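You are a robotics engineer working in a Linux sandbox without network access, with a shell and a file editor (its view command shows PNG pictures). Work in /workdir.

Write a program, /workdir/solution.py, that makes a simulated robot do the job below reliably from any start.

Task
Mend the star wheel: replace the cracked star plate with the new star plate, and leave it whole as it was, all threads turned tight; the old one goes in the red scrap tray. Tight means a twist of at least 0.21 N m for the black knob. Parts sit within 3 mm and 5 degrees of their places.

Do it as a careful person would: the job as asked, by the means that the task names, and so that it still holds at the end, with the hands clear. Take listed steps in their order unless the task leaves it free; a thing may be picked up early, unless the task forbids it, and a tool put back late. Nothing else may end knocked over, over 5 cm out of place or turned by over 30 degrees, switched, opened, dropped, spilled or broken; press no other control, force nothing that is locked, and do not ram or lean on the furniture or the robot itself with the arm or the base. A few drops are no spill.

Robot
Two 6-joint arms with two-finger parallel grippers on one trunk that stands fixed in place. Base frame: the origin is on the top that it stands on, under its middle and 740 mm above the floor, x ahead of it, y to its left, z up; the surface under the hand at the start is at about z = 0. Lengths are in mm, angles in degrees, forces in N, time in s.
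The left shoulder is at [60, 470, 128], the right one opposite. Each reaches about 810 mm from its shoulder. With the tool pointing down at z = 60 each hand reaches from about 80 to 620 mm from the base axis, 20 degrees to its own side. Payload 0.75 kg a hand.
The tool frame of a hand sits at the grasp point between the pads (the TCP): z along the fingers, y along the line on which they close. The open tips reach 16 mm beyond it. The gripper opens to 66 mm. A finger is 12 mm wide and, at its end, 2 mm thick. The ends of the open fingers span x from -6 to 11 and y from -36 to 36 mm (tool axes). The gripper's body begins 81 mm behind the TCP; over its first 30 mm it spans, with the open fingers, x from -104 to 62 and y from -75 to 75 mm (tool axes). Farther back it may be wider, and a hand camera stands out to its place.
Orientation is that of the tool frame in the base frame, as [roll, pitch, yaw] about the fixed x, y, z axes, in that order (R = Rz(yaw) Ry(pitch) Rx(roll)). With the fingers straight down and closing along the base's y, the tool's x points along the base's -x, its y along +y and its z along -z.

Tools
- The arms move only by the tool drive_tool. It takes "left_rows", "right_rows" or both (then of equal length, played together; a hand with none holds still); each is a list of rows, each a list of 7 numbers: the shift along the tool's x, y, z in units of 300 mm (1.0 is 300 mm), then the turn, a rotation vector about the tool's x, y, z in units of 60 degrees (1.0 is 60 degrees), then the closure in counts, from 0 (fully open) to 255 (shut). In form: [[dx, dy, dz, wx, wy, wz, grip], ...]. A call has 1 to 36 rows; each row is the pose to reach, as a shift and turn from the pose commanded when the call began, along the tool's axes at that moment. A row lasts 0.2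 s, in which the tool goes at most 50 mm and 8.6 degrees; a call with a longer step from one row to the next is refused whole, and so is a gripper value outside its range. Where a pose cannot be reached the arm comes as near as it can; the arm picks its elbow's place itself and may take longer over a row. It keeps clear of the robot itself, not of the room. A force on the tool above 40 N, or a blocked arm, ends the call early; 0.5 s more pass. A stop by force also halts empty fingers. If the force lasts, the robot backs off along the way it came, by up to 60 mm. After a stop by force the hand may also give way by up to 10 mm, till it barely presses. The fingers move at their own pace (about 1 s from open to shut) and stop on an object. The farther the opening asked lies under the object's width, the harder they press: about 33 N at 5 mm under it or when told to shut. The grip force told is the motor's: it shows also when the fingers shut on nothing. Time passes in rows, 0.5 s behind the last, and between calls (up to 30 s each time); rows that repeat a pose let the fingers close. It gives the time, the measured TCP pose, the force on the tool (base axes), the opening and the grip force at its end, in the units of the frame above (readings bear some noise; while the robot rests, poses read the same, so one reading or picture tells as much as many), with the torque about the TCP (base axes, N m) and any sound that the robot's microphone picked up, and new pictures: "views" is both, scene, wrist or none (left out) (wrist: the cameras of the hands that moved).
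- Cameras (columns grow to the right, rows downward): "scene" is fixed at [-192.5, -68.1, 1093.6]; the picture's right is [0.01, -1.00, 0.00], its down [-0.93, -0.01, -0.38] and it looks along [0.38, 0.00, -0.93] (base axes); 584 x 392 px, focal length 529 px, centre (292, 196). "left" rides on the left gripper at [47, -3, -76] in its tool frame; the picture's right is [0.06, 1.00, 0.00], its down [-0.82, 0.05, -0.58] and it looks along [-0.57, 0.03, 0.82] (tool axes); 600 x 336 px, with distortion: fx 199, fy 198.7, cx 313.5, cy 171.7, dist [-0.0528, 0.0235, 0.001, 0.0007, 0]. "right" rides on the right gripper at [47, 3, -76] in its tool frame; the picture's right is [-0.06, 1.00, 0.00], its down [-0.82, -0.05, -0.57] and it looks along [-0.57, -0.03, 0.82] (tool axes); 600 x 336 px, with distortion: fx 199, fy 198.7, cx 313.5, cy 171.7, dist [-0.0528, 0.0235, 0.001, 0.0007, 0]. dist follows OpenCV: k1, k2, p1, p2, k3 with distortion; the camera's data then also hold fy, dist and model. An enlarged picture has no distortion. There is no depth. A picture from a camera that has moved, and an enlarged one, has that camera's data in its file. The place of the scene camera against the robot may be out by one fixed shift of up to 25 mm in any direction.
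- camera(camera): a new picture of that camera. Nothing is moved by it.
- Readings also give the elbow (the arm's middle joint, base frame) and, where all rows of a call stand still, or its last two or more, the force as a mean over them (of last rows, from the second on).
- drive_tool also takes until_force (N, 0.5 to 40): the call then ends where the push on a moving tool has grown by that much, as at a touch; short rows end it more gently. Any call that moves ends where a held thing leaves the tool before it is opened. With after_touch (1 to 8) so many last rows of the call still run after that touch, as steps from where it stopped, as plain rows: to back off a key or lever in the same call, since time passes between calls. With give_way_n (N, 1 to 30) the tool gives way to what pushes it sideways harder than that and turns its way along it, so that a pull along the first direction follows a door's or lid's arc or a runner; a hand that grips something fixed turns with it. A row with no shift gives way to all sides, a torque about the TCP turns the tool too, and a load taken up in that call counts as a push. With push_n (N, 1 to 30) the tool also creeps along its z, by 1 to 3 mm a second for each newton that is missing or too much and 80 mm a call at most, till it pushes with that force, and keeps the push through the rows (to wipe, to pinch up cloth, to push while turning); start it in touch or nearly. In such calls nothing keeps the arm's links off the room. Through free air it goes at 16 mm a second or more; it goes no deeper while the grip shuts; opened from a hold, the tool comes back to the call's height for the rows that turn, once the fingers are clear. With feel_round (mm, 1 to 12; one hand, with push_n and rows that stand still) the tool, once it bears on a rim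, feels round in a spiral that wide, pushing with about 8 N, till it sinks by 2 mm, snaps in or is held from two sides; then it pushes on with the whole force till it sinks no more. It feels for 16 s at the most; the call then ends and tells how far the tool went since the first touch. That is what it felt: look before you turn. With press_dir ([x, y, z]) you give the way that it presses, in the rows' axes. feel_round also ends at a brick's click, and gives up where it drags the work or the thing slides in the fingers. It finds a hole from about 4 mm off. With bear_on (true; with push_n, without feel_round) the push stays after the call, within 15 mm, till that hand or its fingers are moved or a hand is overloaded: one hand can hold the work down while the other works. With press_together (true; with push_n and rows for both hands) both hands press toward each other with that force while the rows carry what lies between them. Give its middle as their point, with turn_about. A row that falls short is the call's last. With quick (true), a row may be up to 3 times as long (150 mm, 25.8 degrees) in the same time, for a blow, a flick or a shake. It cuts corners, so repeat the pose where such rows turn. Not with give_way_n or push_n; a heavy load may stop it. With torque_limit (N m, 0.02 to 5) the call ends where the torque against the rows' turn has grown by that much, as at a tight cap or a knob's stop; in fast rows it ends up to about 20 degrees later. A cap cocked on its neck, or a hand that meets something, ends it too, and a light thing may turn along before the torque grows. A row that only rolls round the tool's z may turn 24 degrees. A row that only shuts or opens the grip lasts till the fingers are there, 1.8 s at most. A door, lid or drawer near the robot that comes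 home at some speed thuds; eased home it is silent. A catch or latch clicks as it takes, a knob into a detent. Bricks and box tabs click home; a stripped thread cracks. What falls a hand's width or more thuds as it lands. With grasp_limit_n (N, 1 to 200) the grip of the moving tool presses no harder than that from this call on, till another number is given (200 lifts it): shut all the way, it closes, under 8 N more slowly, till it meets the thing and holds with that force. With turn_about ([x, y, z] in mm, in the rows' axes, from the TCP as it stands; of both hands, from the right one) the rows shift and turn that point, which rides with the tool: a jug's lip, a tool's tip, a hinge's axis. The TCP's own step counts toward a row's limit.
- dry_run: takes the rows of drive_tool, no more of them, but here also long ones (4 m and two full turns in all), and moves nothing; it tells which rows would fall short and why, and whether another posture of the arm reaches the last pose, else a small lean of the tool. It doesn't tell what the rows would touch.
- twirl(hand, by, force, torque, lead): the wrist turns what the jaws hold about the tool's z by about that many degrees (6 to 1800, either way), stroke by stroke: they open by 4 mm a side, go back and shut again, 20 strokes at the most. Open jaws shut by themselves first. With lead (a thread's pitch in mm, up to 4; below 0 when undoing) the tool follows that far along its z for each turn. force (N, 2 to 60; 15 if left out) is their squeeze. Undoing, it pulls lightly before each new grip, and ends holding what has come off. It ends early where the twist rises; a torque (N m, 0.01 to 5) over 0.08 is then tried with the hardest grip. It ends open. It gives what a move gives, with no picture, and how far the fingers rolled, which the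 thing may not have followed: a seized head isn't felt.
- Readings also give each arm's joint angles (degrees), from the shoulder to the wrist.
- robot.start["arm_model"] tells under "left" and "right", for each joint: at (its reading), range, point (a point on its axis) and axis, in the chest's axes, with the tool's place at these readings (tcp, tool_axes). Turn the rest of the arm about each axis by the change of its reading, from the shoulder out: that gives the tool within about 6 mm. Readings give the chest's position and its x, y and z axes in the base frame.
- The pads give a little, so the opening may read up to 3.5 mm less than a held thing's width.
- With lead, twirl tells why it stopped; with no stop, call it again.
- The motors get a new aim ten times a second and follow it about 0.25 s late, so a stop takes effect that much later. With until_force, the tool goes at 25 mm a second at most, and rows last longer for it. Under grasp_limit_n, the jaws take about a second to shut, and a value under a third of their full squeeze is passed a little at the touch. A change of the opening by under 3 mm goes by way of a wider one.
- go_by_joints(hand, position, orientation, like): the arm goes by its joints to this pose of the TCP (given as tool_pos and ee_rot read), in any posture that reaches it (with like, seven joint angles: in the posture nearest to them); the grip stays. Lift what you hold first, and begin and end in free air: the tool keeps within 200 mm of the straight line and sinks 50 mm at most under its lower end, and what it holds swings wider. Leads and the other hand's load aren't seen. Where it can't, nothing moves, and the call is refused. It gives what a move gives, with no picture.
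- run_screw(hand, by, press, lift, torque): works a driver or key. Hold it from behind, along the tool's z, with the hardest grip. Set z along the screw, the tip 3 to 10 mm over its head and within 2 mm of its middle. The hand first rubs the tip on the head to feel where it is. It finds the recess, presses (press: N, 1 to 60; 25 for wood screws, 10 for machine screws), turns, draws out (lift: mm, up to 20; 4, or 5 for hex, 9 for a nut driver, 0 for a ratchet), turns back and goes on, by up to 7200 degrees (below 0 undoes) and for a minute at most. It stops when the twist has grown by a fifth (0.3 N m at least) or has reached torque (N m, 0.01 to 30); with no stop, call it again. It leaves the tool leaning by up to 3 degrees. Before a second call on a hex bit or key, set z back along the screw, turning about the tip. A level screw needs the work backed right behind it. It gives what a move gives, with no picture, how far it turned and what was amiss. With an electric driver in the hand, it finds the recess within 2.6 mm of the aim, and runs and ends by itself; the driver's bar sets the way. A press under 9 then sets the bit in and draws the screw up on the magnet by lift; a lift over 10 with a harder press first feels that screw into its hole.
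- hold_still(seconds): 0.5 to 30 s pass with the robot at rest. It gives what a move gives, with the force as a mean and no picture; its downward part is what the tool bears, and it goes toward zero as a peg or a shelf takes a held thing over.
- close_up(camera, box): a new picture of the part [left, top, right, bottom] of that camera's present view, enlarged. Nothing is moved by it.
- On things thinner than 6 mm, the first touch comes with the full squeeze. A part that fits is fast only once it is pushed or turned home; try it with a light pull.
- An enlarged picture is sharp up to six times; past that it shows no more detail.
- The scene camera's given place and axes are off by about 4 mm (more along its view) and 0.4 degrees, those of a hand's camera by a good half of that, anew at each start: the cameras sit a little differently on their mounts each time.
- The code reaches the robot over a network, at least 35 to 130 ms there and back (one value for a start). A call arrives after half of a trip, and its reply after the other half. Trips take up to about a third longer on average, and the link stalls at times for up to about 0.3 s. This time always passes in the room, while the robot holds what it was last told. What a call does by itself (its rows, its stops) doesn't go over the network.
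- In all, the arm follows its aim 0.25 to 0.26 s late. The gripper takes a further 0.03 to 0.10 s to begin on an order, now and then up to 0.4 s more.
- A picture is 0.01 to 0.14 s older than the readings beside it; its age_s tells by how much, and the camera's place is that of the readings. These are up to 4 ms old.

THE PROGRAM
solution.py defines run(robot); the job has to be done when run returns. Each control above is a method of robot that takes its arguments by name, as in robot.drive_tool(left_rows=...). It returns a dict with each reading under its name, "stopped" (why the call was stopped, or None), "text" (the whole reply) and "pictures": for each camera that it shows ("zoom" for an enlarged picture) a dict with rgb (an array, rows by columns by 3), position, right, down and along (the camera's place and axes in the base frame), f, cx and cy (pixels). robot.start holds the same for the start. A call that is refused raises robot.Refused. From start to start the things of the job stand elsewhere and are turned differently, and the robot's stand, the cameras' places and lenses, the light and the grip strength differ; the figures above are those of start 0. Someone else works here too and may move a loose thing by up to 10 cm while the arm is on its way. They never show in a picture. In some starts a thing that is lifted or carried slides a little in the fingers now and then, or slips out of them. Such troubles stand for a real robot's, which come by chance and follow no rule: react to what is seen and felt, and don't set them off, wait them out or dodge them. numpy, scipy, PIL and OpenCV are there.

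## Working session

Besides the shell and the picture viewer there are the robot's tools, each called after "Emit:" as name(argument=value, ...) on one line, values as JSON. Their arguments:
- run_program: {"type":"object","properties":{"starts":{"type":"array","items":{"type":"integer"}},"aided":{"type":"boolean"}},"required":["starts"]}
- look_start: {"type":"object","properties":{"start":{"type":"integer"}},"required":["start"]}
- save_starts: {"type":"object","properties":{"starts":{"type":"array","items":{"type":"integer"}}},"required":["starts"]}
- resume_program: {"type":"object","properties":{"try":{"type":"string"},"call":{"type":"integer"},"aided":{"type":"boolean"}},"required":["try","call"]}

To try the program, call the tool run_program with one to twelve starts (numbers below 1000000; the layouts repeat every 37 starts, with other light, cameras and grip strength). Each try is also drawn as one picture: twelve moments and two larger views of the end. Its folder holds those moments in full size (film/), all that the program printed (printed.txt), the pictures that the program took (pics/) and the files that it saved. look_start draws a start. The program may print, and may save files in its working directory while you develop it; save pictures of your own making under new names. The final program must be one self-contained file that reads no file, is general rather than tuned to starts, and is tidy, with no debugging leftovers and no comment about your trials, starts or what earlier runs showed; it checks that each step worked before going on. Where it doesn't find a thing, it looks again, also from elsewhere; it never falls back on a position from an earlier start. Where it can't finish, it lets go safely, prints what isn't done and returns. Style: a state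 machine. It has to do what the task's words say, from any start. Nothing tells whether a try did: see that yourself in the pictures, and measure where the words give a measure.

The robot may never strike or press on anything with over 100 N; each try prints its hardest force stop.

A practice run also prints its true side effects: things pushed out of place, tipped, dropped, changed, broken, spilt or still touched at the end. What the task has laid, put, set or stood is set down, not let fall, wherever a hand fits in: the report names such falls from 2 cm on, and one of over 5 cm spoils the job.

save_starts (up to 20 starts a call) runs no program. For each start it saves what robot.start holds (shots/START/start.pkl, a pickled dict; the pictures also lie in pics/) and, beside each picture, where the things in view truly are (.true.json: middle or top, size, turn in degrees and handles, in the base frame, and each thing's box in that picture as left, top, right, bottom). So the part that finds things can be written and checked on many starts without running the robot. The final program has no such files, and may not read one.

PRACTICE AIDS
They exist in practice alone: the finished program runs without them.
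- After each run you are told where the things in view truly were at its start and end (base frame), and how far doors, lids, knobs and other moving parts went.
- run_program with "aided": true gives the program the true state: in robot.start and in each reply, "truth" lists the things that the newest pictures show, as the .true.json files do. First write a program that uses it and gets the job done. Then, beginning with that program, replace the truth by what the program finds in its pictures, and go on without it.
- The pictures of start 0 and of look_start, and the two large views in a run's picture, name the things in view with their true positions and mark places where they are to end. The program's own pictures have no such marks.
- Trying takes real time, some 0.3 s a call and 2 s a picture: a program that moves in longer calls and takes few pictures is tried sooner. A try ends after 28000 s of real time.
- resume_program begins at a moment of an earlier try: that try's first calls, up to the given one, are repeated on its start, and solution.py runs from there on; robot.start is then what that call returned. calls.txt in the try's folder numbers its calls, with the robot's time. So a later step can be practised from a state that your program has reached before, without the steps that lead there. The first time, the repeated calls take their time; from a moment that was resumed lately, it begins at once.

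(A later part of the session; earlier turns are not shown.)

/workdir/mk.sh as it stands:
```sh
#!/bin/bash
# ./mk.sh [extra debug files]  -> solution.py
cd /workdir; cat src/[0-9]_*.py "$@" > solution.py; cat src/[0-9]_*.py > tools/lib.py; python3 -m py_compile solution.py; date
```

```bash
cd /workdir && sed -n 420,630p src/8_job.py && cat src/5_arm.py
```

```text
    def sight_wheel(self):
        """Put the arm's pose right by how its camera sees the uppermost plate, or else the hub."""
        shape, known = self.scene.landmark()
        view = self.arm.look()
        for span in (4, 20):
            seen, share = seek(view, shape, known, span, (6, 6, 6, 2, 2, 2))
            if share > 0.55:
                return self.arm.correct(known @ inverse(seen) @ self.arm.tool)
        raise Setback("the wheel does not look as it should")

    def sight_part(self, guess, span):
        """Look for the part within span of guess, and note its pose if it is there."""
        part, kind = self.part, self.part.kind
        if part.on_studs and (part.seated or kind is not PLATE):
            self.sight_wheel()
        view = self.arm.look(apply(guess, (0, 0, 0.7 * kind.height)), kind.across)
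        seen, share = seek(view, kind.shape, guess, span, kind.spread)
        if share > 0.5:
            part.pose = seen
        return share > 0.5

    def sight_load(self):
        """See how the part sits in the hand."""
        arm, part, kind = self.arm, self.part, self.part.kind
        if not arm.holding:
            raise Setback(f"the {part.name} has slipped out")
        view = arm.look(apply(arm.tool @ part.grip, (0, 0, 0.7 * kind.height)), kind.across)
        view.camera = arm.mount
        found = []
        for slip in SLIPS:
            found.append(seek(view, kind.shape, slip @ part.grip, 7, kind.spread_held))
            if found[-1][1] > 0.7:
                break
        grip, share = best_of(found)
        if share < 0.5:
            raise Setback(f"the {part.name} is not to be seen in the hand")
        part.grip, part.pose = grip, arm.tool @ grip

    def sight_tray(self):
        """Find the tray anew, looking past the plate if that is in the hand."""
        arm, scene = self.arm, self.scene
        for _ in range(3):
            views = []
            for twist in (50, -50, 0):
                arm.travel(nudged(arm.vantage(scene.tray[:2, 3], 230, 60 * arm.holding), np.r_[0, 0, 0, 0, 0, twist]))
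                views.append(arm.look())
                if arm.holding:
                    views[-1].hide(apply(arm.tool @ self.part.grip, circle(PLATE_RADIUS + 3, 5)[0]))
            tray, red = match_tray(views)
            if red < 0.15:
                raise Setback("the tray is not to be seen")
            moved = norm(gap(scene.tray, tray)[:2])
            scene.tray, scene.cracked.spot = tray, tray[:3, 3]
            if moved < 12:
                break

    def spot_plate(self, view, xy):
        """Tell whether the view shows the lost plate near xy, and note its pose."""
        part, scene = self.part, self.scene
        others = [other.pose for other in scene.parts if other.kind is PLATE and other is not part]
        top = STUD_TOP + 15 if norm(xy - self.wheel[:2, 3]) < 180 else 40
        T = find_plate(view, xy, part is scene.blue, others, top)
        if T is not None:
            part.pose = turned(T, 60 * round(wrap(heading(part.seat[:, 0]) - heading(T[:, 0])) / 60))
        return T is not None

    def spot_small_part(self, view, tried, strict):
        """Tell whether the view shows the lost spacer or knob, and note its pose."""
        part, scene, eye = self.part, self.scene, view.camera[:3, 3]
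        others = [other.middle for other in scene.parts if other.kind is not PLATE and other is not part]
        others += [apply(self.wheel, (*screw, 11)) for screw in FOOT_SCREWS]

        def open_lead(point):
            return (all(norm(np.cross(other - eye, point - eye)) > 14 * norm(point - eye) for other in others)
                    and sum(norm(hand[:3, 3] - point) < 30 for hand in part.failed) < 5)

        leads = [(place, score - 0.15 * sum(norm(place - old) < 12 for old in tried))
                 for place, score in scene.leads(view, part) if open_lead(place + (0, 0, 14))]
        for place in ranked(lead for lead in leads if lead[1] > 0.32)[:30]:
            tried.append(place)
            on_its_stud = np.allclose(place, part.seat[:3, 3])
            T = identify(self.arm.look(place + (0, 0, 14), 70), part.kind, place, strict and not on_its_stud)
            if T is not None and open_lead(part.kind.middle(T)):
                part.pose = T
                return True
        return False

    def measure_knob(self):
        """See how high the knob stands on its stud."""
        knob = self.part
        self.sight_wheel()
        view = self.arm.look(apply(knob.pose, (0, 0, KNOB.height)), KNOB.across)
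        guess = at_height(knob.seat, knob.pose[2, 3])
        seen, share = seek(view, ring_shape, guess, 4, (0.4, 0.4, 4, 0.3, 0.3, 0.1))
        if share < 0.55:
            raise Setback("the knob is not on its stud")
        knob.pose = upright(seen[:2, 3], seen[2, 3])

    # -- handling

    def nearest_arm(self, xy):
        return min(self.arms, key=lambda arm: norm(arm.shoulder - xy[:2]))

    def arm_for(self, xy):
        """Go on with the task's arm if it reaches a part at xy, or else with the nearest."""
        arm = self.task.arm
        if norm(arm.shoulder - xy[:2]) - self.part.kind.hold[0, 3] > arm.reach(40):
            arm = self.nearest_arm(xy)
        if arm is not self.arm:
            self.arm.park()
            self.arm = arm
        return arm

    def shut(self):
        arm, part = self.arm, self.part
        arm.jaws(0)
        if not part.kind.widths[0] < arm.width < part.kind.widths[1]:
            raise Setback(f"the fingers have missed the {part.name}")
        part.grip, part.failed = inverse(arm.tool) @ part.pose, ()

    def well_held(self):
        """Whether the part sits straight enough in the hand to be mounted."""
        grip = self.part.grip
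        if self.part.kind is KNOB:
            return grip[2, 2] < 0 and lean(grip) < 3 and norm(grip[:2, 3]) < 2
        return grip[2, 2] < 0 and lean(grip) < 8

    def let_go(self, distance):
        """Open the hand without pressing, and draw it back."""
        self.arm.relax()
        self.part.grip = None
        self.arm.jaws(self.part.kind.opening)
        self.arm.move(self.arm.tool @ pose((0, 0, -distance)), stride=10)

    def set_down(self, spot):
        arm, part = self.arm, self.part
        place, _ = self.scene.placing(arm, part, inverse(part.grip), spot)
        arm.travel(raised(place, 45) @ inverse(part.grip))
        self.sight_load()
        arm.settle(raised(place, 40) @ inverse(part.grip), 1.0, 8)
        arm.touch_down(place @ inverse(part.grip))
        part.pose = place
        part.proven += (arm.tool,)
        self.let_go(55)

    def put_aside(self):
        """Set down what the hand holds without knowing how it sits there."""
        arm, part = self.arm, self.part
        arm.move(at_height(arm.tool, max(arm.tool[2, 3], 145)), stride=5)
        place, _ = self.scene.placing(arm, part, part.kind.hold, self.spot)
        arm.travel(raised(place, 45) @ part.kind.hold)
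        arm.touch_down(place @ part.kind.hold, above=20)
        part.pose = place
        self.let_go(55)

    def enter(self, target):
        """Lower the part onto the studs' tips, and tell whether it went over them."""
        arm, part = self.arm, self.part
        arm.move(target, stride=3)
        self.sight_load()
        there = arm.tool @ part.grip
        return there[2, 3] < STUD_TOP - 2.5 and lean(there) < 3

    def on_knob(self, twist):
        xy, z = self.part.pose[:2, 3], self.part.pose[2, 3]
        return upright(xy, z, self.arm.outward(xy) + twist) @ KNOB.hold

    def clasp_knob(self, twist):
        self.measure_knob()
        target = self.on_knob(twist)
        if self.arm.tool[2, 3] > target[2, 3] + 8:
            self.arm.settle(at_height(target, self.arm.tool[2, 3]), 1.5, 3)
            self.arm.move(target, stride=5, until_force=18)
        self.arm.settle(target, 0.9)
        self.shut()

    def swing_back(self, twist):
        self.arm.relax()
        self.arm.jaws(KNOB.opening)
        self.arm.roll(self.arm.twist(self.arm.tool) - twist)

    def start_thread(self, target):
        """Set the knob on its stud, give it a stroke, and tell whether the thread has taken."""
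        arm = self.arm
        arm.touch_down(target, above=3.5)
        arm.roll(arm.twist(arm.tool) + SWING, sink=STROKE_TRAVEL, torque_limit=0.25)
        arm.relax()
        return not arm.comes_free()

    def tighten(self):
        """Turn the seated knob on in small steps, and tell whether it got tight."""
        arm, torques = self.arm, [0.0]
        while len(torques) < 14 and arm.twist(arm.tool) > -SWING - 4:
            arm.roll(3)
            torques.append(arm.torque)
            if min(torques[-2:]) > TIGHT - 0.05 and np.mean(torques[-2:]) > TIGHT:
                arm.lead[5] = 0  # so that relaxing does not turn it back
                return True
        return False


def run(robot):
    Job(robot).run()
# ---------------------------------------------------------------------------
# Arms
# ---------------------------------------------------------------------------


class Setback(Exception):
    """A step did not work out."""


class Chain:
    """The kinematics of one arm's six moving joints."""

    MOVING = [0, 1, 3, 4, 5, 6]

    def __init__(self, model, chest):
        self.rest = np.array(model["at"])[self.MOVING]
        self.limits = np.array(model["range"])[self.MOVING]
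        self.points = np.array(model["point"])[self.MOVING] + chest
        axes = np.array(model["axis"])[self.MOVING]
        self.axes = axes / np.linalg.norm(axes, axis=1)[:, None]
        turn = Rotation.from_matrix(np.array(model["tool_axes"]).T).as_rotvec(degrees=True)
        self.tool = pose(np.array(model["tcp"]) + chest, turn)

    def forward(self, joints):
        """The tool's pose, and its step (as in nudged) for a degree of each joint."""
        T, axes, points = np.eye(4), [], []
        for axis, point, angle in zip(self.axes, self.points, joints - self.rest):
            axes.append(T[:3, :3] @ axis)
            points.append(apply(T, point))
            T = T @ pose(point, axis * angle) @ pose(-point)
        T, axes = T @ self.tool, np.array(axes)
        return T, np.vstack([np.radians(np.cross(axes, T[:3, 3] - np.array(points))).T, axes.T])

    def solve(self, target, joints):
        """The joint angles near the given ones that reach target, or None."""
        joints = np.array(joints, float)
        for _ in range(25):
            T, jacobian = self.forward(joints)
            step = np.linalg.lstsq(jacobian, gap(T, target), rcond=None)[0]
            joints += step / max(1.0, np.abs(step).max() / 25)
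            if np.abs(step).max() < 0.01:
                return joints
        return None


class Arm:
    """One arm. Its poses are true ones: the readings, put right by what its camera saw."""

    PLAY = np.array([0.22, 0.7, 0.45, 0.17, 0.17, 0.22])  # how far friction lets each joint trail
    TRAVEL = 165.0  # at this height the hand and its load pass over the wheel

    def __init__(self, robot, side):
        self.robot, self.side = robot, side
        self.chain = Chain(robot.start["arm_model"][side], np.array(robot.start["chest position"]))
        self.shoulder = self.chain.points[1, :2]
        self.lens = robot.start["pictures"][side]
        self.table = None
        self.closure = 0
        self.lead = np.zeros(6)  # how far each joint's aim lies ahead of it
        self.offsets = np.zeros(6)  # true joint angles less the readings
        self.joints = None
        self.note(robot.start)
        self.mount = inverse(self.read) @ camera_pose(self.lens)

    # -- readings

    def note(self, reply, aimed=None):
        self.read = pose(reply[self.side + "_tool_pos"])
        self.read[:3, :3] = Rotation.from_euler("xyz", reply[self.side + "_ee_rot"], degrees=True).as_matrix()
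        rounded = np.array(reply[self.side + "_joint angles"])[Chain.MOVING]
        joints = self.chain.solve(self.read, rounded)
        if joints is None or np.abs(joints - rounded).max() > 1:
            joints = rounded
        self.lead = np.zeros(6) if aimed is None else self.lead + aimed - (joints - self.joints)
        self.joints = joints
        self.width = reply[self.side + "_width"]
        self.push = reply[self.side + "_wrist_force"][2]
        self.torque = reply[self.side + "_wrist_torque"][2]

    @property
    def tool(self):
        return self.chain.forward(self.joints + self.offsets)[0]

    @property
    def holding(self):
        return self.closure == 255 and self.width > 5

    def correct(self, tool):
        """Take tool as the true pose at the present readings."""
        joints = self.chain.solve(tool, self.joints + self.offsets)
        if joints is not None:
            self.offsets = joints - self.joints

    def outward(self, xy):
        return heading(np.asarray(xy)[:2] - self.shoulder)

    def twist(self, T):
        """How far the hand is rolled from looking away from its shoulder."""
        return wrap(heading(-T[:3, 0]) - self.outward(T[:2, 3]))

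    @staticmethod
    def reach(z):
        """How far from the shoulder the hand can point down at the height z."""
        return np.sqrt(590 ** 2 - (z + 72) ** 2)

    def within_reach(self, xy, z, yaw):
        """The pose of the hand, pointing down, that comes nearest to xy."""
        out = np.clip(norm(xy[:2] - self.shoulder), 160, self.reach(z))
        return hand_down(self.shoulder + out * toward(self.outward(xy)), z, yaw)

    def vantage(self, xy, z, short=30.0, twist=0.0):
        """A pose from which the camera looks at xy."""
        yaw = self.outward(xy) + twist
        return self.within_reach(xy[:2] - short * toward(yaw), z, yaw)

    def leeway(self, T):
        """By how many degrees pose T keeps the joints off their limits, a folded elbow and a straight wrist."""
        sense = self.chain.axes[0, 2]  # the two arms count their turns in opposite ways
        joints = self.chain.solve(T, [sense * self.outward(T[:2, 3]), 10, 100, 0, 70, -sense * self.twist(T)])
        if joints is None:
            return -100.0
        low, high = self.chain.limits.T
        return float(min(2 * (164 - joints[2]), joints[4] - 15, *(joints - low), *(high - joints)))

    def slack(self, T):
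        """How far the arm is from full stretch at pose T."""
        return 600 - norm(apply(T, (0, 0, -200)) - self.chain.points[1])

    # -- the camera

    def look(self, at=None, across=None):
        """A picture; with at and across, an enlarged one of so many millimetres around that point."""
        view = View(self.lens, self.tool @ self.mount)
        if across is None:
            picture = self.robot.camera(camera=self.side)["pictures"][self.side]
        else:
            whole = np.array(view.rgb.shape[1::-1])
            half = whole * np.clip(across * view.focal[1] / norm(at - view.camera[:3, 3]) / whole[1], 0.2, 0.9) / 2
            middle = np.clip(view.project(at), half, whole - half)
            box = [int(value) for value in (*(middle - half), *(middle + half))]
            picture = self.robot.close_up(camera=self.side, box=box)["pictures"]["zoom"]
        view = View(picture, view.camera)
        for cover in finger_cover(self.width):
            view.hide(apply(self.tool, cover))
        return view

    def calibrate(self):
        """Find the camera's true place on the hand from how it sees the open fingers."""
        view, shape = self.look(self.tool[:3, 3], 75), finger_shape(self.width)
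        view.camera, view.hidden[:] = self.mount, 0
        start, _ = slide(view, shape, np.eye(4), 10, 0.5, blur=2.5)
        fingers, share = fit([view], shape, np.eye(4), (4, 4, 4, 0.1, 0.1, 0.25), (10, 7, 5, 3, 2, 1.5, 1.5), start)
        if share > 0.8:
            self.mount = inverse(fingers) @ self.mount
        return share > 0.8

    # -- motion

    def in_play(self, lead):
        """The part of a lead that friction accounts for. In free air the rest is only the arm's sag."""
        return np.clip(lead, -self.PLAY, self.PLAY)

    def drive(self, rows, aimed, **options):
        rows = [[*map(float, row[:3] / 300), *map(float, row[3:] / 60), self.closure] for row in rows]
        try:
            reply = self.robot.drive_tool(**{self.side + "_rows": rows}, **options)
        except self.robot.Refused as refusal:
            raise Setback(str(refusal)) from refusal
        stopped = reply["stopped"] or ("the hand fell short" if "out of reach" in reply["text"] else None)
        self.note(reply, None if stopped else aimed)
        return stopped

    def play(self, steps, **options):
        """Move the joints' aim through these steps, each counted from the present aim."""
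        aim = self.joints + self.lead
        start = inverse(self.chain.forward(aim)[0])
        rows = [gap(np.eye(4), start @ self.chain.forward(aim + step)[0]) for step in steps]
        stopped = self.drive(rows, steps[-1], **options)
        if stopped:
            raise Setback(stopped)

    def follow(self, poses, **options):
        """Go through the poses, each joint's aim leading by its play."""
        joints, aims, lead = self.joints + self.offsets, [], self.in_play(self.lead)
        for T in poses:
            after = self.chain.solve(T, joints)
            if after is None or np.any(after < self.chain.limits[:, 0]) or np.any(after > self.chain.limits[:, 1]):
                raise Setback(f"the {self.side} hand cannot reach {np.round(T[:3, 3])}")
            lead = self.in_play(lead + 4 * (after - joints))
            joints = after
            aims.append(joints + lead)
        start = self.joints + self.offsets + self.lead
        for first in range(0, len(aims), 36):
            batch = aims[first:first + 36]
            self.play([aim - start for aim in batch], **options)
            start = batch[-1]
        self.lead = self.in_play(self.lead)

    def path(self, start, end, stride):
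        """Poses along a straight line, on which the wrist turns evenly and so keeps within its range."""
        def roll(share):
            xy = (start + share * (end - start))[:2, 3]
            turn = share * (self.twist(end) - self.twist(start)) + wrap(self.outward(xy) - self.outward(start[:2, 3]))
            return np.r_[0, 0, 0, 0, 0, turn]

        step = gap(nudged(start, roll(1)), end)
        fastest = 20 * np.abs(np.diff([roll(share)[5] for share in np.linspace(0, 1, 21)])).max()
        count = int(np.ceil(max(1, norm(step[:3]) / stride, (fastest + norm(step[3:])) / 6)))
        return [nudged(nudged(start, roll(share)), step * share) for share in np.arange(1, count + 1) / count]

    def move(self, target, stride=12.0, via=(), **options):
        poses = [self.tool]
        for T in via:
            poses += self.path(poses[-1], T, 30)
        self.follow(poses[1:] + self.path(poses[-1], target, stride), **options)

    def travel(self, target, **options):
        """Go to target by way of a height that is clear of the work, and around tall things."""
        over = []
        if norm(gap(self.tool, target)[:2]) > 8 or abs(self.twist(target) - self.twist(self.tool)) > 10:
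            over = [self.within_reach(T[:2, 3], max(T[2, 3], self.TRAVEL), heading(-T[:3, 0]))
                    for T in (self.tool, target)]
            if self.table and norm(gap(*over)[:2]) > 150:
                vias = [self.vantage(T[:2, 3] - (back, 0), T[2, 3], 0, self.twist(T))
                        for T in self.path(*over, 30) for back in range(0, 121, 30)]
                over.insert(1, self.table.detour(*over, vias, self.shoulder))
        self.move(target, via=over, **options)

    def park(self):
        self.travel(hand_down(self.shoulder + (220, 0), 250, 0))

    def settle(self, target, within=0.5, height=2.0, point=(0, 0, 0)):
        """Work off what friction leaves between the free hand and target, judged at a point of the tool."""
        for _ in range(10):
            if self.push > 16:  # the hand bears on something
                self.relax()
                return
            T, jacobian = self.chain.forward(self.joints + self.offsets)
            jacobian[:3] += np.radians(np.cross(jacobian[3:].T, T[:3, :3] @ point)).T
            miss = gap(T @ pose(point), target @ pose(point))
            if abs(miss[2]) > height or norm(miss[3:5]) > 0.6 + within or norm(miss[:2]) > 2.5 + within:
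                step = np.linalg.solve(jacobian, miss)
            elif norm(miss[:2]) > within or abs(miss[5]) > within:
                step = np.r_[0, 0, 0, 0.8 * np.linalg.solve(jacobian[[0, 1, 5], 3:], miss[[0, 1, 5]])]
            else:
                return
            lead = self.in_play(6 * step)
            change = np.where(np.abs(step) > 0.06, step + lead - self.lead, -0.3 * self.lead)
            self.play(np.linspace(0, change, 3 + int(np.abs(change).max() / 3))[1:])
            self.lead = self.in_play(self.lead)
            within, height = within + 0.04, height + 0.05

    def rise(self, by):
        """The joints' step that lifts the hand by so much."""
        return np.linalg.solve(self.chain.forward(self.joints + self.offsets)[1], [0, 0, by, 0, 0, 0])

    def relax(self):
        """Stop pressing or pulling: aim at where the hand is."""
        with contextlib.suppress(Setback):  # a stop has the same effect
            self.play([-self.lead / 2, -self.lead])

    def touch_down(self, target, above=6.0):
        """Come down in short steps from just above target till the load bears on something."""
        self.move(raised(target, above), stride=4, until_force=15)
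        free, aimed = self.push, self.tool[2, 3]
        while aimed > target[2, 3] - 12:
            self.play([self.rise(-1.7)])
            aimed -= 1.7
            if self.push > free + 5 or self.tool[2, 3] > aimed + 4:
                return
        raise Setback("nothing bears the part")

    def comes_free(self):
        """Pull lightly, and tell whether what the hand holds comes along."""
        start = self.tool[2, 3]
        for _ in range(5):
            self.play([self.rise(3)])
            if self.tool[2, 3] > start + 2:
                return True
            if self.push < -15:
                break
        self.relax()
        return False

    def roll(self, by, step=22.0, sink=0.0, **options):
        """Roll the hand clockwise as seen from above. Tells whether the torque stopped it."""
        count = int(np.ceil(abs(by) / step))
        whole = np.array([0, 0, sink, 0, 0, by])
        jacobian, axes = self.chain.forward(self.joints)[1], self.read[:3, :3]
        aimed = self.rise(-sink) + np.r_[0, 0, 0, 0, 0, by * np.sign(jacobian[3:, 5] @ axes[:, 2])]
        stopped = self.drive([whole * k / count for k in range(1, count + 1)], aimed, **options)
        if stopped and "torque" not in stopped:
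            raise Setback(stopped)
        return bool(stopped)

    def jaws(self, width):
        closure = int(np.clip(round(255 * (1 - width / 66)), 0, 255))
        if closure != self.closure:
            self.closure = closure
            self.play([np.zeros(6)])
```

```bash
cd /workdir && cat src/6_parts.py src/7_scene.py; grep -n "truth\|open(\|pickle\|print(" solution.py
```

```text
# ---------------------------------------------------------------------------
# The parts, and how to find one that is not where it was
# ---------------------------------------------------------------------------

LOWER_SEAT, SPACER_SEAT, UPPER_SEAT, KNOB_SEAT = 50.0, 60.0, 92.0, 102.0
THREAD_START = 109.0  # a loose knob's underside rests at this height
STAND_TOP = 24.0
FINGER_END = np.array([3.5, 0, 11.5])  # the point of the tool at which the fingers' ends pinch


@dataclass(frozen=True, eq=False)
class Kind:
    shape: Callable
    radius: float
    height: float
    rests: dict  # the height of its middle for each tilt at which it can rest
    hold: np.ndarray  # the hand's usual pose on the part
    pinch: np.ndarray  # where the fingers' ends take it in a slanted hold
    holds_every: int  # after so many degrees about the part's axis it can be held the same way
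    fits_every: int  # and after so many it fits its seat again
    opening: float
    widths: tuple  # what the gripper reads when it holds the part
    across: float | None  # how much of it an enlarged picture is to show
    spread: tuple  # how far it may be from where it is thought to lie
    spread_held: tuple  # the same in the hand

    def slanted(self, tip):
        """A hold with the hand tipped from the part's axis by so many degrees."""
        return self.pinch @ pose(turn=(0, tip, 0)) @ pose(-FINGER_END)

    def endwise(self):
        """A hold by both ends, for a part that has rolled against something."""
        return pose((0, 0, self.height / 2), np.full(3, 120 / np.sqrt(3))) @ pose(-FINGER_END)

    def resting(self, place, yaw, tilt):
        """The part's pose when it rests on the point place."""
        middle = upright(place, place[2] + self.rests[abs(tilt)], yaw)
        return middle @ pose(turn=(0, tilt, 0)) @ pose((0, 0, -self.height / 2))

    def middle(self, T):
        return apply(T, (0, 0, self.height / 2))


PLATE = Kind(shape=plate_shape(), radius=PLATE_RADIUS, height=PLATE_THICK, rests={0: 5},
             hold=hand_down((61, 0), 18.5, 180), pinch=hand_down((64, 0), 8.5, 180),
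             holds_every=60, fits_every=120, opening=52, widths=(35, 42),
             across=None, spread=(9, 9, 4, 1, 1, 5), spread_held=(3, 3, 3, 3, 3, 3))
SPACER = Kind(shape=spacer_shape, radius=10, height=32, rests={0: 16, 90: 10},
              hold=hand_down((3, 0), 22, 0), pinch=hand_down((0, 0), 19, 0),
              holds_every=30, fits_every=30, opening=42, widths=(15, 33),
              across=60, spread=(5, 5, 2, 0.5, 0.5, 5), spread_held=(3, 1, 3, 1, 3, 1))
KNOB = Kind(shape=knob_shape, radius=14, height=22, rests={0: 11, 60: 13, 90: 14, 180: 11},
            hold=hand_down((0, 0), 21, 0), pinch=hand_down((0, 0), 15.5, 0),
            holds_every=30, fits_every=30, opening=42, widths=(19, 31),
            across=45, spread=(3, 3, 2, 0.5, 0.5, 5), spread_held=(2, 1, 2, 1, 2, 1))


@dataclass(eq=False)
class Part:
    name: str
    kind: Kind
    pose: np.ndarray  # where it last was
    seat: np.ndarray  # its place on the wheel
    spot: np.ndarray | None = None  # the point on which it is laid aside
    grip: np.ndarray | None = None  # its pose in the hand
    failed: tuple = ()  # the poses in which the hand has not got hold of it
    proven: tuple = ()  # and those in which it has taken it or set it down

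    @property
    def middle(self):
        return self.kind.middle(self.pose)

    @property
    def standing(self):
        return self.pose[2, 2] > 0 and lean(self.pose) < 10

    @property
    def on_studs(self):
        return self.standing and norm(gap(self.seat, self.pose)[:2]) < 8 and self.pose[2, 3] < STUD_TOP + 8

    @property
    def seated(self):
        return self.on_studs and self.pose[2, 3] < self.seat[2, 3] + 4


def find_plate(view, xy, blue, others, top):
    """The pose of a plate near xy that is none of the others, however it leans and up to the height top."""
    for other in others:
        for pixel in view.edges(PLATE.shape, other)[1]:
            cv2.circle(view.hidden, np.round(pixel).astype(int).tolist(), 1, 1, -1)
    face = circle(50, PLATE_THICK)[0]
    for tilt in (0, 16, 27, 37, 46, 54, 62):
        rise = PLATE_RADIUS * np.sin(np.radians(tilt))
        planes = [upright(xy, z, yaw) @ pose(turn=(0, tilt, 0))
                  for yaw in np.linspace(0, 360, max(1, tilt // 3), endpoint=False)
                  for z in np.arange(0, top + 2 * rise, 12 + rise / 4)]
        for T in ranked(match_plate(view, plane, 90, coarse=2) for plane in planes)[:6]:
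            T, share = fit([view], PLATE.shape, T, (20, 20, 20, 10, 10, 10), (8, 8, 6, 5, 4, 3, 2, 1.5, 1.5))
            pixels = view.project(apply(T, face))[None]
            shown = view.shows(pixels)
            if share > 0.62 and shown.mean() > 0.5 and (is_blue(sample(view.rgb, pixels))[shown].mean() > 0.5) == blue:
                return T
    return None


def identify(view, kind, place, strict):
    """The pose of a small part that rests near the point place, in whichever way; strict: only if it is plain."""
    def evidence(T, share):
        return (2 * share - 1) * len(view.edges(kind.shape, T)[0])

    def shade(radius):
        return np.median(sample(view.rgb, view.project(kind.middle(T) + circle(radius, 0)[0])[None])[..., 2])

    fits = []
    for tilt in kind.rests:
        guesses = [kind.resting(place, yaw, tilt) for yaw in range(0, 360, 12 if tilt % 180 else 360)]
        matches = ranked(slide(view, kind.shape, T, 16, 0.8, blur=2.0) for T in guesses)
        fits += [fit([view], kind.shape, T, (8, 8, 8, 3, 3, 10), (8, 6, 4, 3, 2, 2)) for T in matches[:5]]
    T, share = max(fits, key=lambda found: evidence(*found))
    dark = shade(8) < 0.65 * shade(24)
    least_share, least_evidence = (0.72, 45 if dark else 60) if strict else (0.67, 35 if dark else 45)
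    return T if share > least_share and evidence(T, share) > least_evidence and dark == (kind is KNOB) else None


# ---------------------------------------------------------------------------
# What is known of the place, and where that leaves room for hands and parts
# ---------------------------------------------------------------------------

FINGER = np.vstack([np.linspace((-1.4, 2, 16), (-28, 9, -60), 16),
                    np.linspace((8.5, 2, 16), (24, 35, -60), 16)])  # its outer edges, with y counted from the pad
PALM = (-104, 25), (-60, 25), (-25, 75), (25, 75), (62, 25), (0, 25)
BODY = np.vstack([[(x, side * y, z) for x, y in PALM for side in (-1, 1) for z in (-81, -111, -141)]]
                 + [circle(40, z, 4)[0] for z in (-180, -220, -260)])  # with what it sweeps as it comes in
REGRIPS = {90: -54, -90: 36, 180: 180}  # for each tilt, the slanted hold with which to go on from it


class Scene:
    def __init__(self, arms, wheel, tray, new_plate, views):
        def seated(name, kind, z, places):
            seats = [wheel @ upright(xy, z) for xy in places]
            return [Part(name, kind, seat, seat) for seat in seats]

        self.arms, self.wheel, self.tray, self.stand = arms, wheel, tray, new_plate[:2, 3]
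        self.cracked, = seated("cracked plate", PLATE, LOWER_SEAT, [(0, 0)])
        self.cracked.spot = tray[:3, 3]
        self.new = Part("new plate", PLATE, new_plate, self.cracked.seat, spot=new_plate[:3, 3])
        self.blue, = seated("blue plate", PLATE, UPPER_SEAT, [(0, 0)])
        self.upper = seated("spacer", SPACER, SPACER_SEAT, STUDS) + [self.blue] + seated("knob", KNOB, KNOB_SEAT, STUDS)
        self.parts = [self.new, self.cracked] + self.upper
        low_things = [(wheel[:2, 3], 150), (new_plate[:2, 3], 115), (tray[:2, 3], 170)]
        self.table = Table(views, low_things + [(arm.shoulder, 170) for arm in arms])

    def keep_spot(self, plate):
        """Where a plate is seen lying level, on the table or on the stand, it can be laid again."""
        if lean(plate.pose) < 3:
            plate.spot = np.r_[plate.pose[:2, 3], STAND_TOP * (plate.pose[2, 3] > STAND_TOP / 2)]
            self.stand = plate.spot[:2] if plate.spot[2] else self.stand

    def landmark(self):
        """The shape and pose of the uppermost plate on the wheel, or else of the hub."""
        plates = [part for part in self.parts if part.kind is PLATE and part.seated]
        return (plate_shape(holes=False), plates[-1].seat) if plates else (hub_shape, self.wheel)

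    def scrapped(self):
        off = apply(inverse(self.tray), self.cracked.pose[:3, 3])
        return np.abs(off[:2]).max() < TRAY_HALF - PLATE_RADIUS + 10 and off[2] < 8 and lean(self.cracked.pose) < 4

    def things(self, but):
        """All but one part, as upright cylinders: x, y, radius, bottom and top."""
        side = np.arange(-TRAY_HALF, TRAY_HALF, 15)
        rim = [apply(turned(self.tray, yaw), (along, TRAY_HALF - 2, 0)) for along in side for yaw in range(0, 360, 90)]
        things = [(*point[:2], 5, 0, TRAY_RIM) for point in rim]
        things += [(*self.wheel[:2, 3], 72, 0, 9), (*self.wheel[:2, 3], 48, 0, LOWER_SEAT)]
        things += [(*apply(self.wheel, (*stud, 0))[:2], 4, 0, STUD_TOP) for stud in STUDS]
        things += [(*self.stand, 50, 0, STAND_TOP), (0, 0, 45, 0, 400)]
        things += [(*arm.shoulder, radius, 0, top) for arm in self.arms for radius, top in ((97, 140), (70, 400))]
        things += [(*part.middle[:2], part.kind.radius, *(part.middle[2] + part.kind.height * np.array([-0.5, 0.5])))
                   for part in self.parts if part is not but]
        return np.array(things)

    def leads(self, view, part):
        """Points of the table, or of things on it, on which the view may show a small part, with their scores."""
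        view = copy.deepcopy(view)
        leads = [(part.seat[:3, 3], 0.9 * view.shows(view.project(part.seat[:3, 3])))]
        supports = [(top, (x, y), radius) for x, y, radius, _, top in self.things(part)
                    if radius > 45 and top < STUD_TOP]
        for top, centre, radius in sorted(supports, reverse=True) + [(0, (0, 0), np.inf)]:
            scores = match_blobs(view, top + 14) * (distance_from(centre) < radius) * (self.table.elbow_room > -30)
            while (best := peak(scores))[1] > 0.3:
                leads.append((np.r_[best[0], top], best[1]))
                scores[distance_from(best[0]) < 22] = 0
            view.hide(circle(40, top, centre=centre)[0])
        return leads

    def merits(self, arm, part, hands):
        """For each of the hand's poses: 0 if it has ample room there, and the less room the lower."""
        x, y, radius, bottom, top = self.things(part).T
        finger = FINGER + (0, part.kind.opening / 2, 0)
        fingers = np.vstack([finger, finger * (1, -1, 1)])

        def apart(points):
            """How far the points are from each thing, sideways and in height."""
            beside = np.hypot(points[:, :1] - x, points[:, 1:2] - y) - radius
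            return beside, np.maximum(points[:, 2:] - top, bottom - points[:, 2:])

        def merit(hand):
            if hand[2, 2] > -0.4:
                return -1e5
            beside, over = apart(apply(hand, fingers))
            body = apply(hand, BODY)
            limits = [2 * arm.leeway(hand) - 10, arm.slack(hand @ pose((0, 0, -70)))]
            rooms = limits + [3 * beside[over < 1].min(), 2 * min(np.maximum(*apart(body)).min(), *body[:, 2]) - 16,
                              self.table.room_at(body).min() + 10]
            cramped = sum(max(30 - room, 0) + 10 * max(-room, 0) for room in rooms) + 3e3 * (min(limits) < 0)
            failed, proven = (sum(norm(gap(T, hand)) < 25 for T in poses) for poses in (part.failed, part.proven))
            return -cramped - 200 * failed - 20 * (not proven) - 0.1 * abs(arm.twist(hand))

        return np.array([merit(hand) for hand in hands])

    def handiest(self, arm, part, T, hold, every):
        """Of the turns of the part's pose T by multiples of every, the one that suits the hold best, and its merit."""
        turns = [turned(T, yaw) for yaw in range(0, 360, every)]
        return best_of(zip(turns, self.merits(arm, part, [turn @ hold for turn in turns])))

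    def placing(self, arm, part, hold, place):
        """The pose in which the part, held so, is best set down on the point place, and its merit."""
        options = []
        for tilt in [0] + [tilt for tilt in REGRIPS if abs(tilt) in part.kind.rests]:
            poses = [part.kind.resting(place, yaw, tilt) for yaw in range(0, 360, 15)]
            merits = self.merits(arm, part, [T @ hold for T in poses]) - 3 * abs(tilt)
            if tilt and merits.max() > -1e5:
                merits += self.merits(arm, part, [T @ part.kind.slanted(REGRIPS[tilt]) for T in poses])
            options += zip(poses, merits)
        return best_of(options)

    def choose_hold(self, arm, part, spot):
        """The part's pose, turned about its axis to suit the hand, and a hold with which to lay it on spot."""
        kind, options = part.kind, []
        if part.standing:
            T, merit = self.handiest(arm, part, part.pose, kind.hold, kind.holds_every)
            if part.on_studs or merit > -170:
                return T, kind.hold
            options.append(((T, kind.hold), merit + 100))
        lying = kind is not PLATE and lean(part.pose) > 30
        ends = [part.pose] + [part.pose @ pose((0, 0, kind.height), (0, 180, 0))] * (lying and kind is SPACER)
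        holds = [(kind.slanted(tip), 180 if lying else kind.holds_every) for tip in range(-162, 181, 18)]
        for hold, every in holds + [(kind.endwise(), 15)] * (lying and lean(part.pose) > 75):
            T, merit = best_of(self.handiest(arm, part, end, hold, every) for end in ends)
            if merit > -1e5:
                options.append(((T, hold), merit + self.placing(arm, part, hold, spot)[1]))
        return best_of(options)[0]

    def free_spot(self, part, arms, stopover=False):
        """A bare point of the table that the arms reach, with room for the part and the fingers.

        A stopover needs room for slanted holds too, but may lie where another part is to be laid later.
        """
        free = self.table.bare.copy()
        for other in self.parts:
            for place in (other.middle, None if stopover else other.spot):
                if other is not part and place is not None:
                    free &= distance_from(place) > other.kind.radius
        out, from_wheel = distance_from(arms[0].shoulder), distance_from(self.wheel[:2, 3])
        behind_wheel = PLAN[..., 0] - self.wheel[0, 3]
        rooms = [3 * (room_in(free) - max(40, part.kind.radius + 12)), out - (280 if stopover else 185),
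                 self.table.elbow_room - (110 if stopover else 60), from_wheel - (260 if stopover else 220),
                 behind_wheel - 40, 260 - behind_wheel]
        rooms += [10 * (arm.reach(60) - distance_from(arm.shoulder)) for arm in arms]
        merit = sum(10 * np.minimum(room, 0) for room in rooms) + np.minimum(self.table.elbow_room, 130)
        merit += 2 * stopover * np.minimum(room_in(free), 120) - 0.4 * out - 0.2 * from_wheel - 1e5 * ~free
        return np.r_[peak(merit)[0], 0.0]


1490:        print("The star wheel is mended, and the cracked plate is in the scrap tray.")
1545:        print(f"Not finished: {self.trouble}. Left to do: {', '.join(map(str, self.tasks)) or 'all of it'}.")
```

```bash
cd /workdir && ls runs | tail -8; d=$(ls -d runs/031* | head -1); ls $d; head -5 $d/calls.txt | cut -c1-250; tail -5 $d/calls.txt | cut -c1-250; cat tools/rep2.sh; df -h . | tail -1; cat dev/dbg2.py | head -80
```

```text
033_start95
033_start97
034_start113
034_start115
034_start119
034_start123
034_start127
034_start132
calls.txt
film
film.png
log.pkl
out.txt
pics
printed.txt
solution.py
state_134.z
state_210.z
state_294.z
state_326.z
state_358.z
state_386.z
state_413.z
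state_458.z
state_499.z
state_51.z
state_541.z
state_575.z
state_610.z
state_647.z
state_744.z
state_840.z
1 4.0 s drive_tool
2 7.0 s drive_tool
3 9.6 s drive_tool
4 9.6 s close_up
5 12.2 s drive_tool
937 1273.8 s drive_tool
938 1273.9 s camera
939 1275.9 s drive_tool
940 1276.0 s camera
941 1279.4 s drive_tool
#!/bin/bash
# per start: counts, and the story from the last DROP on if it did not finish
for d in /workdir/runs/$1*; do f=$d/out.txt; echo "== $(basename $d) tasks $(grep -c 'STATE end_task' $f) drops $(grep -c DROP $f) setbacks $(grep -c SETBACK $f) searches $(grep -c 'STATE search' $f) $(grep -e 'Not fin' -e mended $f | cut -c1-60)"
grep -q mended $f || grep -e SETBACK -e DROP -e TRUTH -e Error -e 'IDENT.*array' -e 'FINDP.*array' -e 'STATE end_task' $f | tac | sed '/STATE end_task/,$d' | tac | sed -e 's/array//g;s/\.0\([,)]\)/\1/g;s/  */ /g;s/\(\.[0-9]\)[0-9]/\1/g;s/stopped in row [0-9]* (left hand): the force on the tool//' | cut -c1-${3:-130} | head -${2:-10}; done; date
/dev/vda        252G   23G   59G  29% /


import pickle, traceback, io, zlib, time, sys
np.set_printoptions(suppress=True,precision=2,linewidth=200)
LOG=[]; SEEKS=[]
_look=Arm.look
def look(self,*a,**k):
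    v=_look(self,*a,**k)
    LOG.append(dict(side=self.side,rgb=cv2.imencode('.png',v.rgb.astype(np.uint8))[1],cam=v.camera,focal=v.focal,centre=v.centre,dist=v.dist,read=self.read,tool=self.tool,joints=self.joints,offsets=self.offsets,mount=self.mount,width=self.width,n=self.robot._n,hidden=cv2.imencode('.png',v.hidden)[1],by=sys._getframe(1).f_code.co_name))
    v.k=len(LOG)-1
    return v
Arm.look=look
_note=Arm.note
def note(self,r,aimed=None):
    out=_note(self,r,aimed)
    known=('tool_pos','ee_rot','wrist_force','wrist_torque','width','grasp_force','joint angles','elbow','chest','joints allow','mean force','clock','stops so far','taken')
    extra=[l[:110] for l in r['text'].split('\n') if not any(k in l.split(':')[0] for k in known)]
    print('      .',self.robot._n,r['clock'],self.side[0],self.tool[:3,3],'tw',round(self.twist(self.tool)),'ln',round(lean(self.tool),1),'w',self.width,'F',r[self.side+'_wrist_force'],self.torque)
    if extra and r is not self.robot.start: print('   !!',self.robot._n,r['clock'],self.side,self.tool[:3,3],self.width,extra)
    return out
Arm.note=note
_seek=seek
def seek(view,shape,guess,span,spread):
    T,s=_seek(view,shape,guess,span,spread)
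    print('    seek',getattr(view,'k',None),sys._getframe(1).f_code.co_name,shape.__name__,round(s,2),gap(guess,T),'->',T[:3,3],round(lean(T),1))
    SEEKS.append((getattr(view,'k',None),sys._getframe(1).f_code.co_name,shape.__name__,view.camera,guess,span,spread,T,s))
    return T,s
def tilt_of(T): return round(float(np.degrees(np.arccos(np.clip(T[2,2],-1,1)))))
_identify=identify
def identify(view,kind,place,strict):
    t=time.time(); T=_identify(view,kind,place,strict)
    print('    IDENT',view.k,place,None if T is None else (kind.middle(T),tilt_of(T)),round(time.time()-t,1))
    SEEKS.append((view.k,'identify',kind.shape.__name__,place,T))
    return T
_find_plate=find_plate
def find_plate(view,*a):
    t=time.time(); T=_find_plate(view,*a)
    print('    FINDP',view.k,a[0],None if T is None else (PLATE.middle(T),tilt_of(T)),round(time.time()-t,1))
    SEEKS.append((view.k,'find_plate',a,T))
    return T
def shared(rb): return dict(rb=rb,PLATE=PLATE,SPACER=SPACER,KNOB=KNOB,PH=PLATE.hold,SH=SPACER.hold,KH=KNOB.hold,Arm=Arm,Chain=Chain,Part=Part,Task=Task,Scene=Scene,Table=Table)
def dump(job,state):
    rb=job.arms[0].robot; ids={id(v):k for k,v in shared(rb).items()}
    f=io.BytesIO(); p=pickle.Pickler(f); 
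    class Pk(pickle.Pickler):
        def persistent_id(self,o): return ids.get(id(o))
    Pk(f).dump((job.__dict__,state)); open(f'state_{rb._n+BASE}.z','wb').write(zlib.compress(f.getvalue()))
RESUME=None; BASE=0
def hook(job,name): pass
def jobrun(robot):
    rb=robot
    if RESUME:
        class Up(pickle.Unpickler):
            def persistent_load(self,k): return shared(rb)[k]
        d,name=Up(io.BytesIO(zlib.decompress(RESUME))).load()
        self=Job.__new__(Job); self.__dict__=d; state=getattr(self,name)
    else:
        self=Job(robot); state=self.prepare
    while state:
        print('STATE',state.__name__,rb._n,self.task if self.tasks else '',self.spot if self.tasks and state.__name__=='lay' else '',
              (self.part.middle,tilt_of(self.part.pose),'hold',180-tilt_of(self.task.hold)) if state.__name__=='pick' else '')
        if state.__name__=='search':
            found={}
            for c in ('scene',self.arm.side):
                for t in rb.camera(camera=c).get('truth',[]):
                    if 'centre' in t and self.part.name.split()[0] in t['name'] and not any(norm(o.middle-t['centre'])<9 for o in self.scene.parts if o is not self.part): found[tuple(t['centre'])]=t.get('tilt')
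            print('   TRUTH',self.part.name,found,'last',self.part.middle)
        if state.__name__ in ('search','begin_task'): dump(self,state.__name__)
        hook(self,state.__name__)
        try: state=state()
        except Setback as e:
            self.trouble=str(e); print('SETBACK',rb._n,str(e)[:75],[f.name for f in traceback.extract_tb(e.__traceback__)][1:4]); state=self.recover
_run=jobrun
def run(robot):
    out=sys.stdout; sys.stdout=open('out.txt','w',buffering=1)
    try: _run(robot)
    except Exception: print(traceback.format_exc()[-1500:]); out.write('EXC\n')
    sys.stdout=out
    pickle.dump((LOG,SEEKS),open('log.pkl','wb'))
```

```bash
cd /workdir && cp -r src src_035 && ./mk.sh dev/dbg2.py
```

```text
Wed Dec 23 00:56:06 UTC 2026
```

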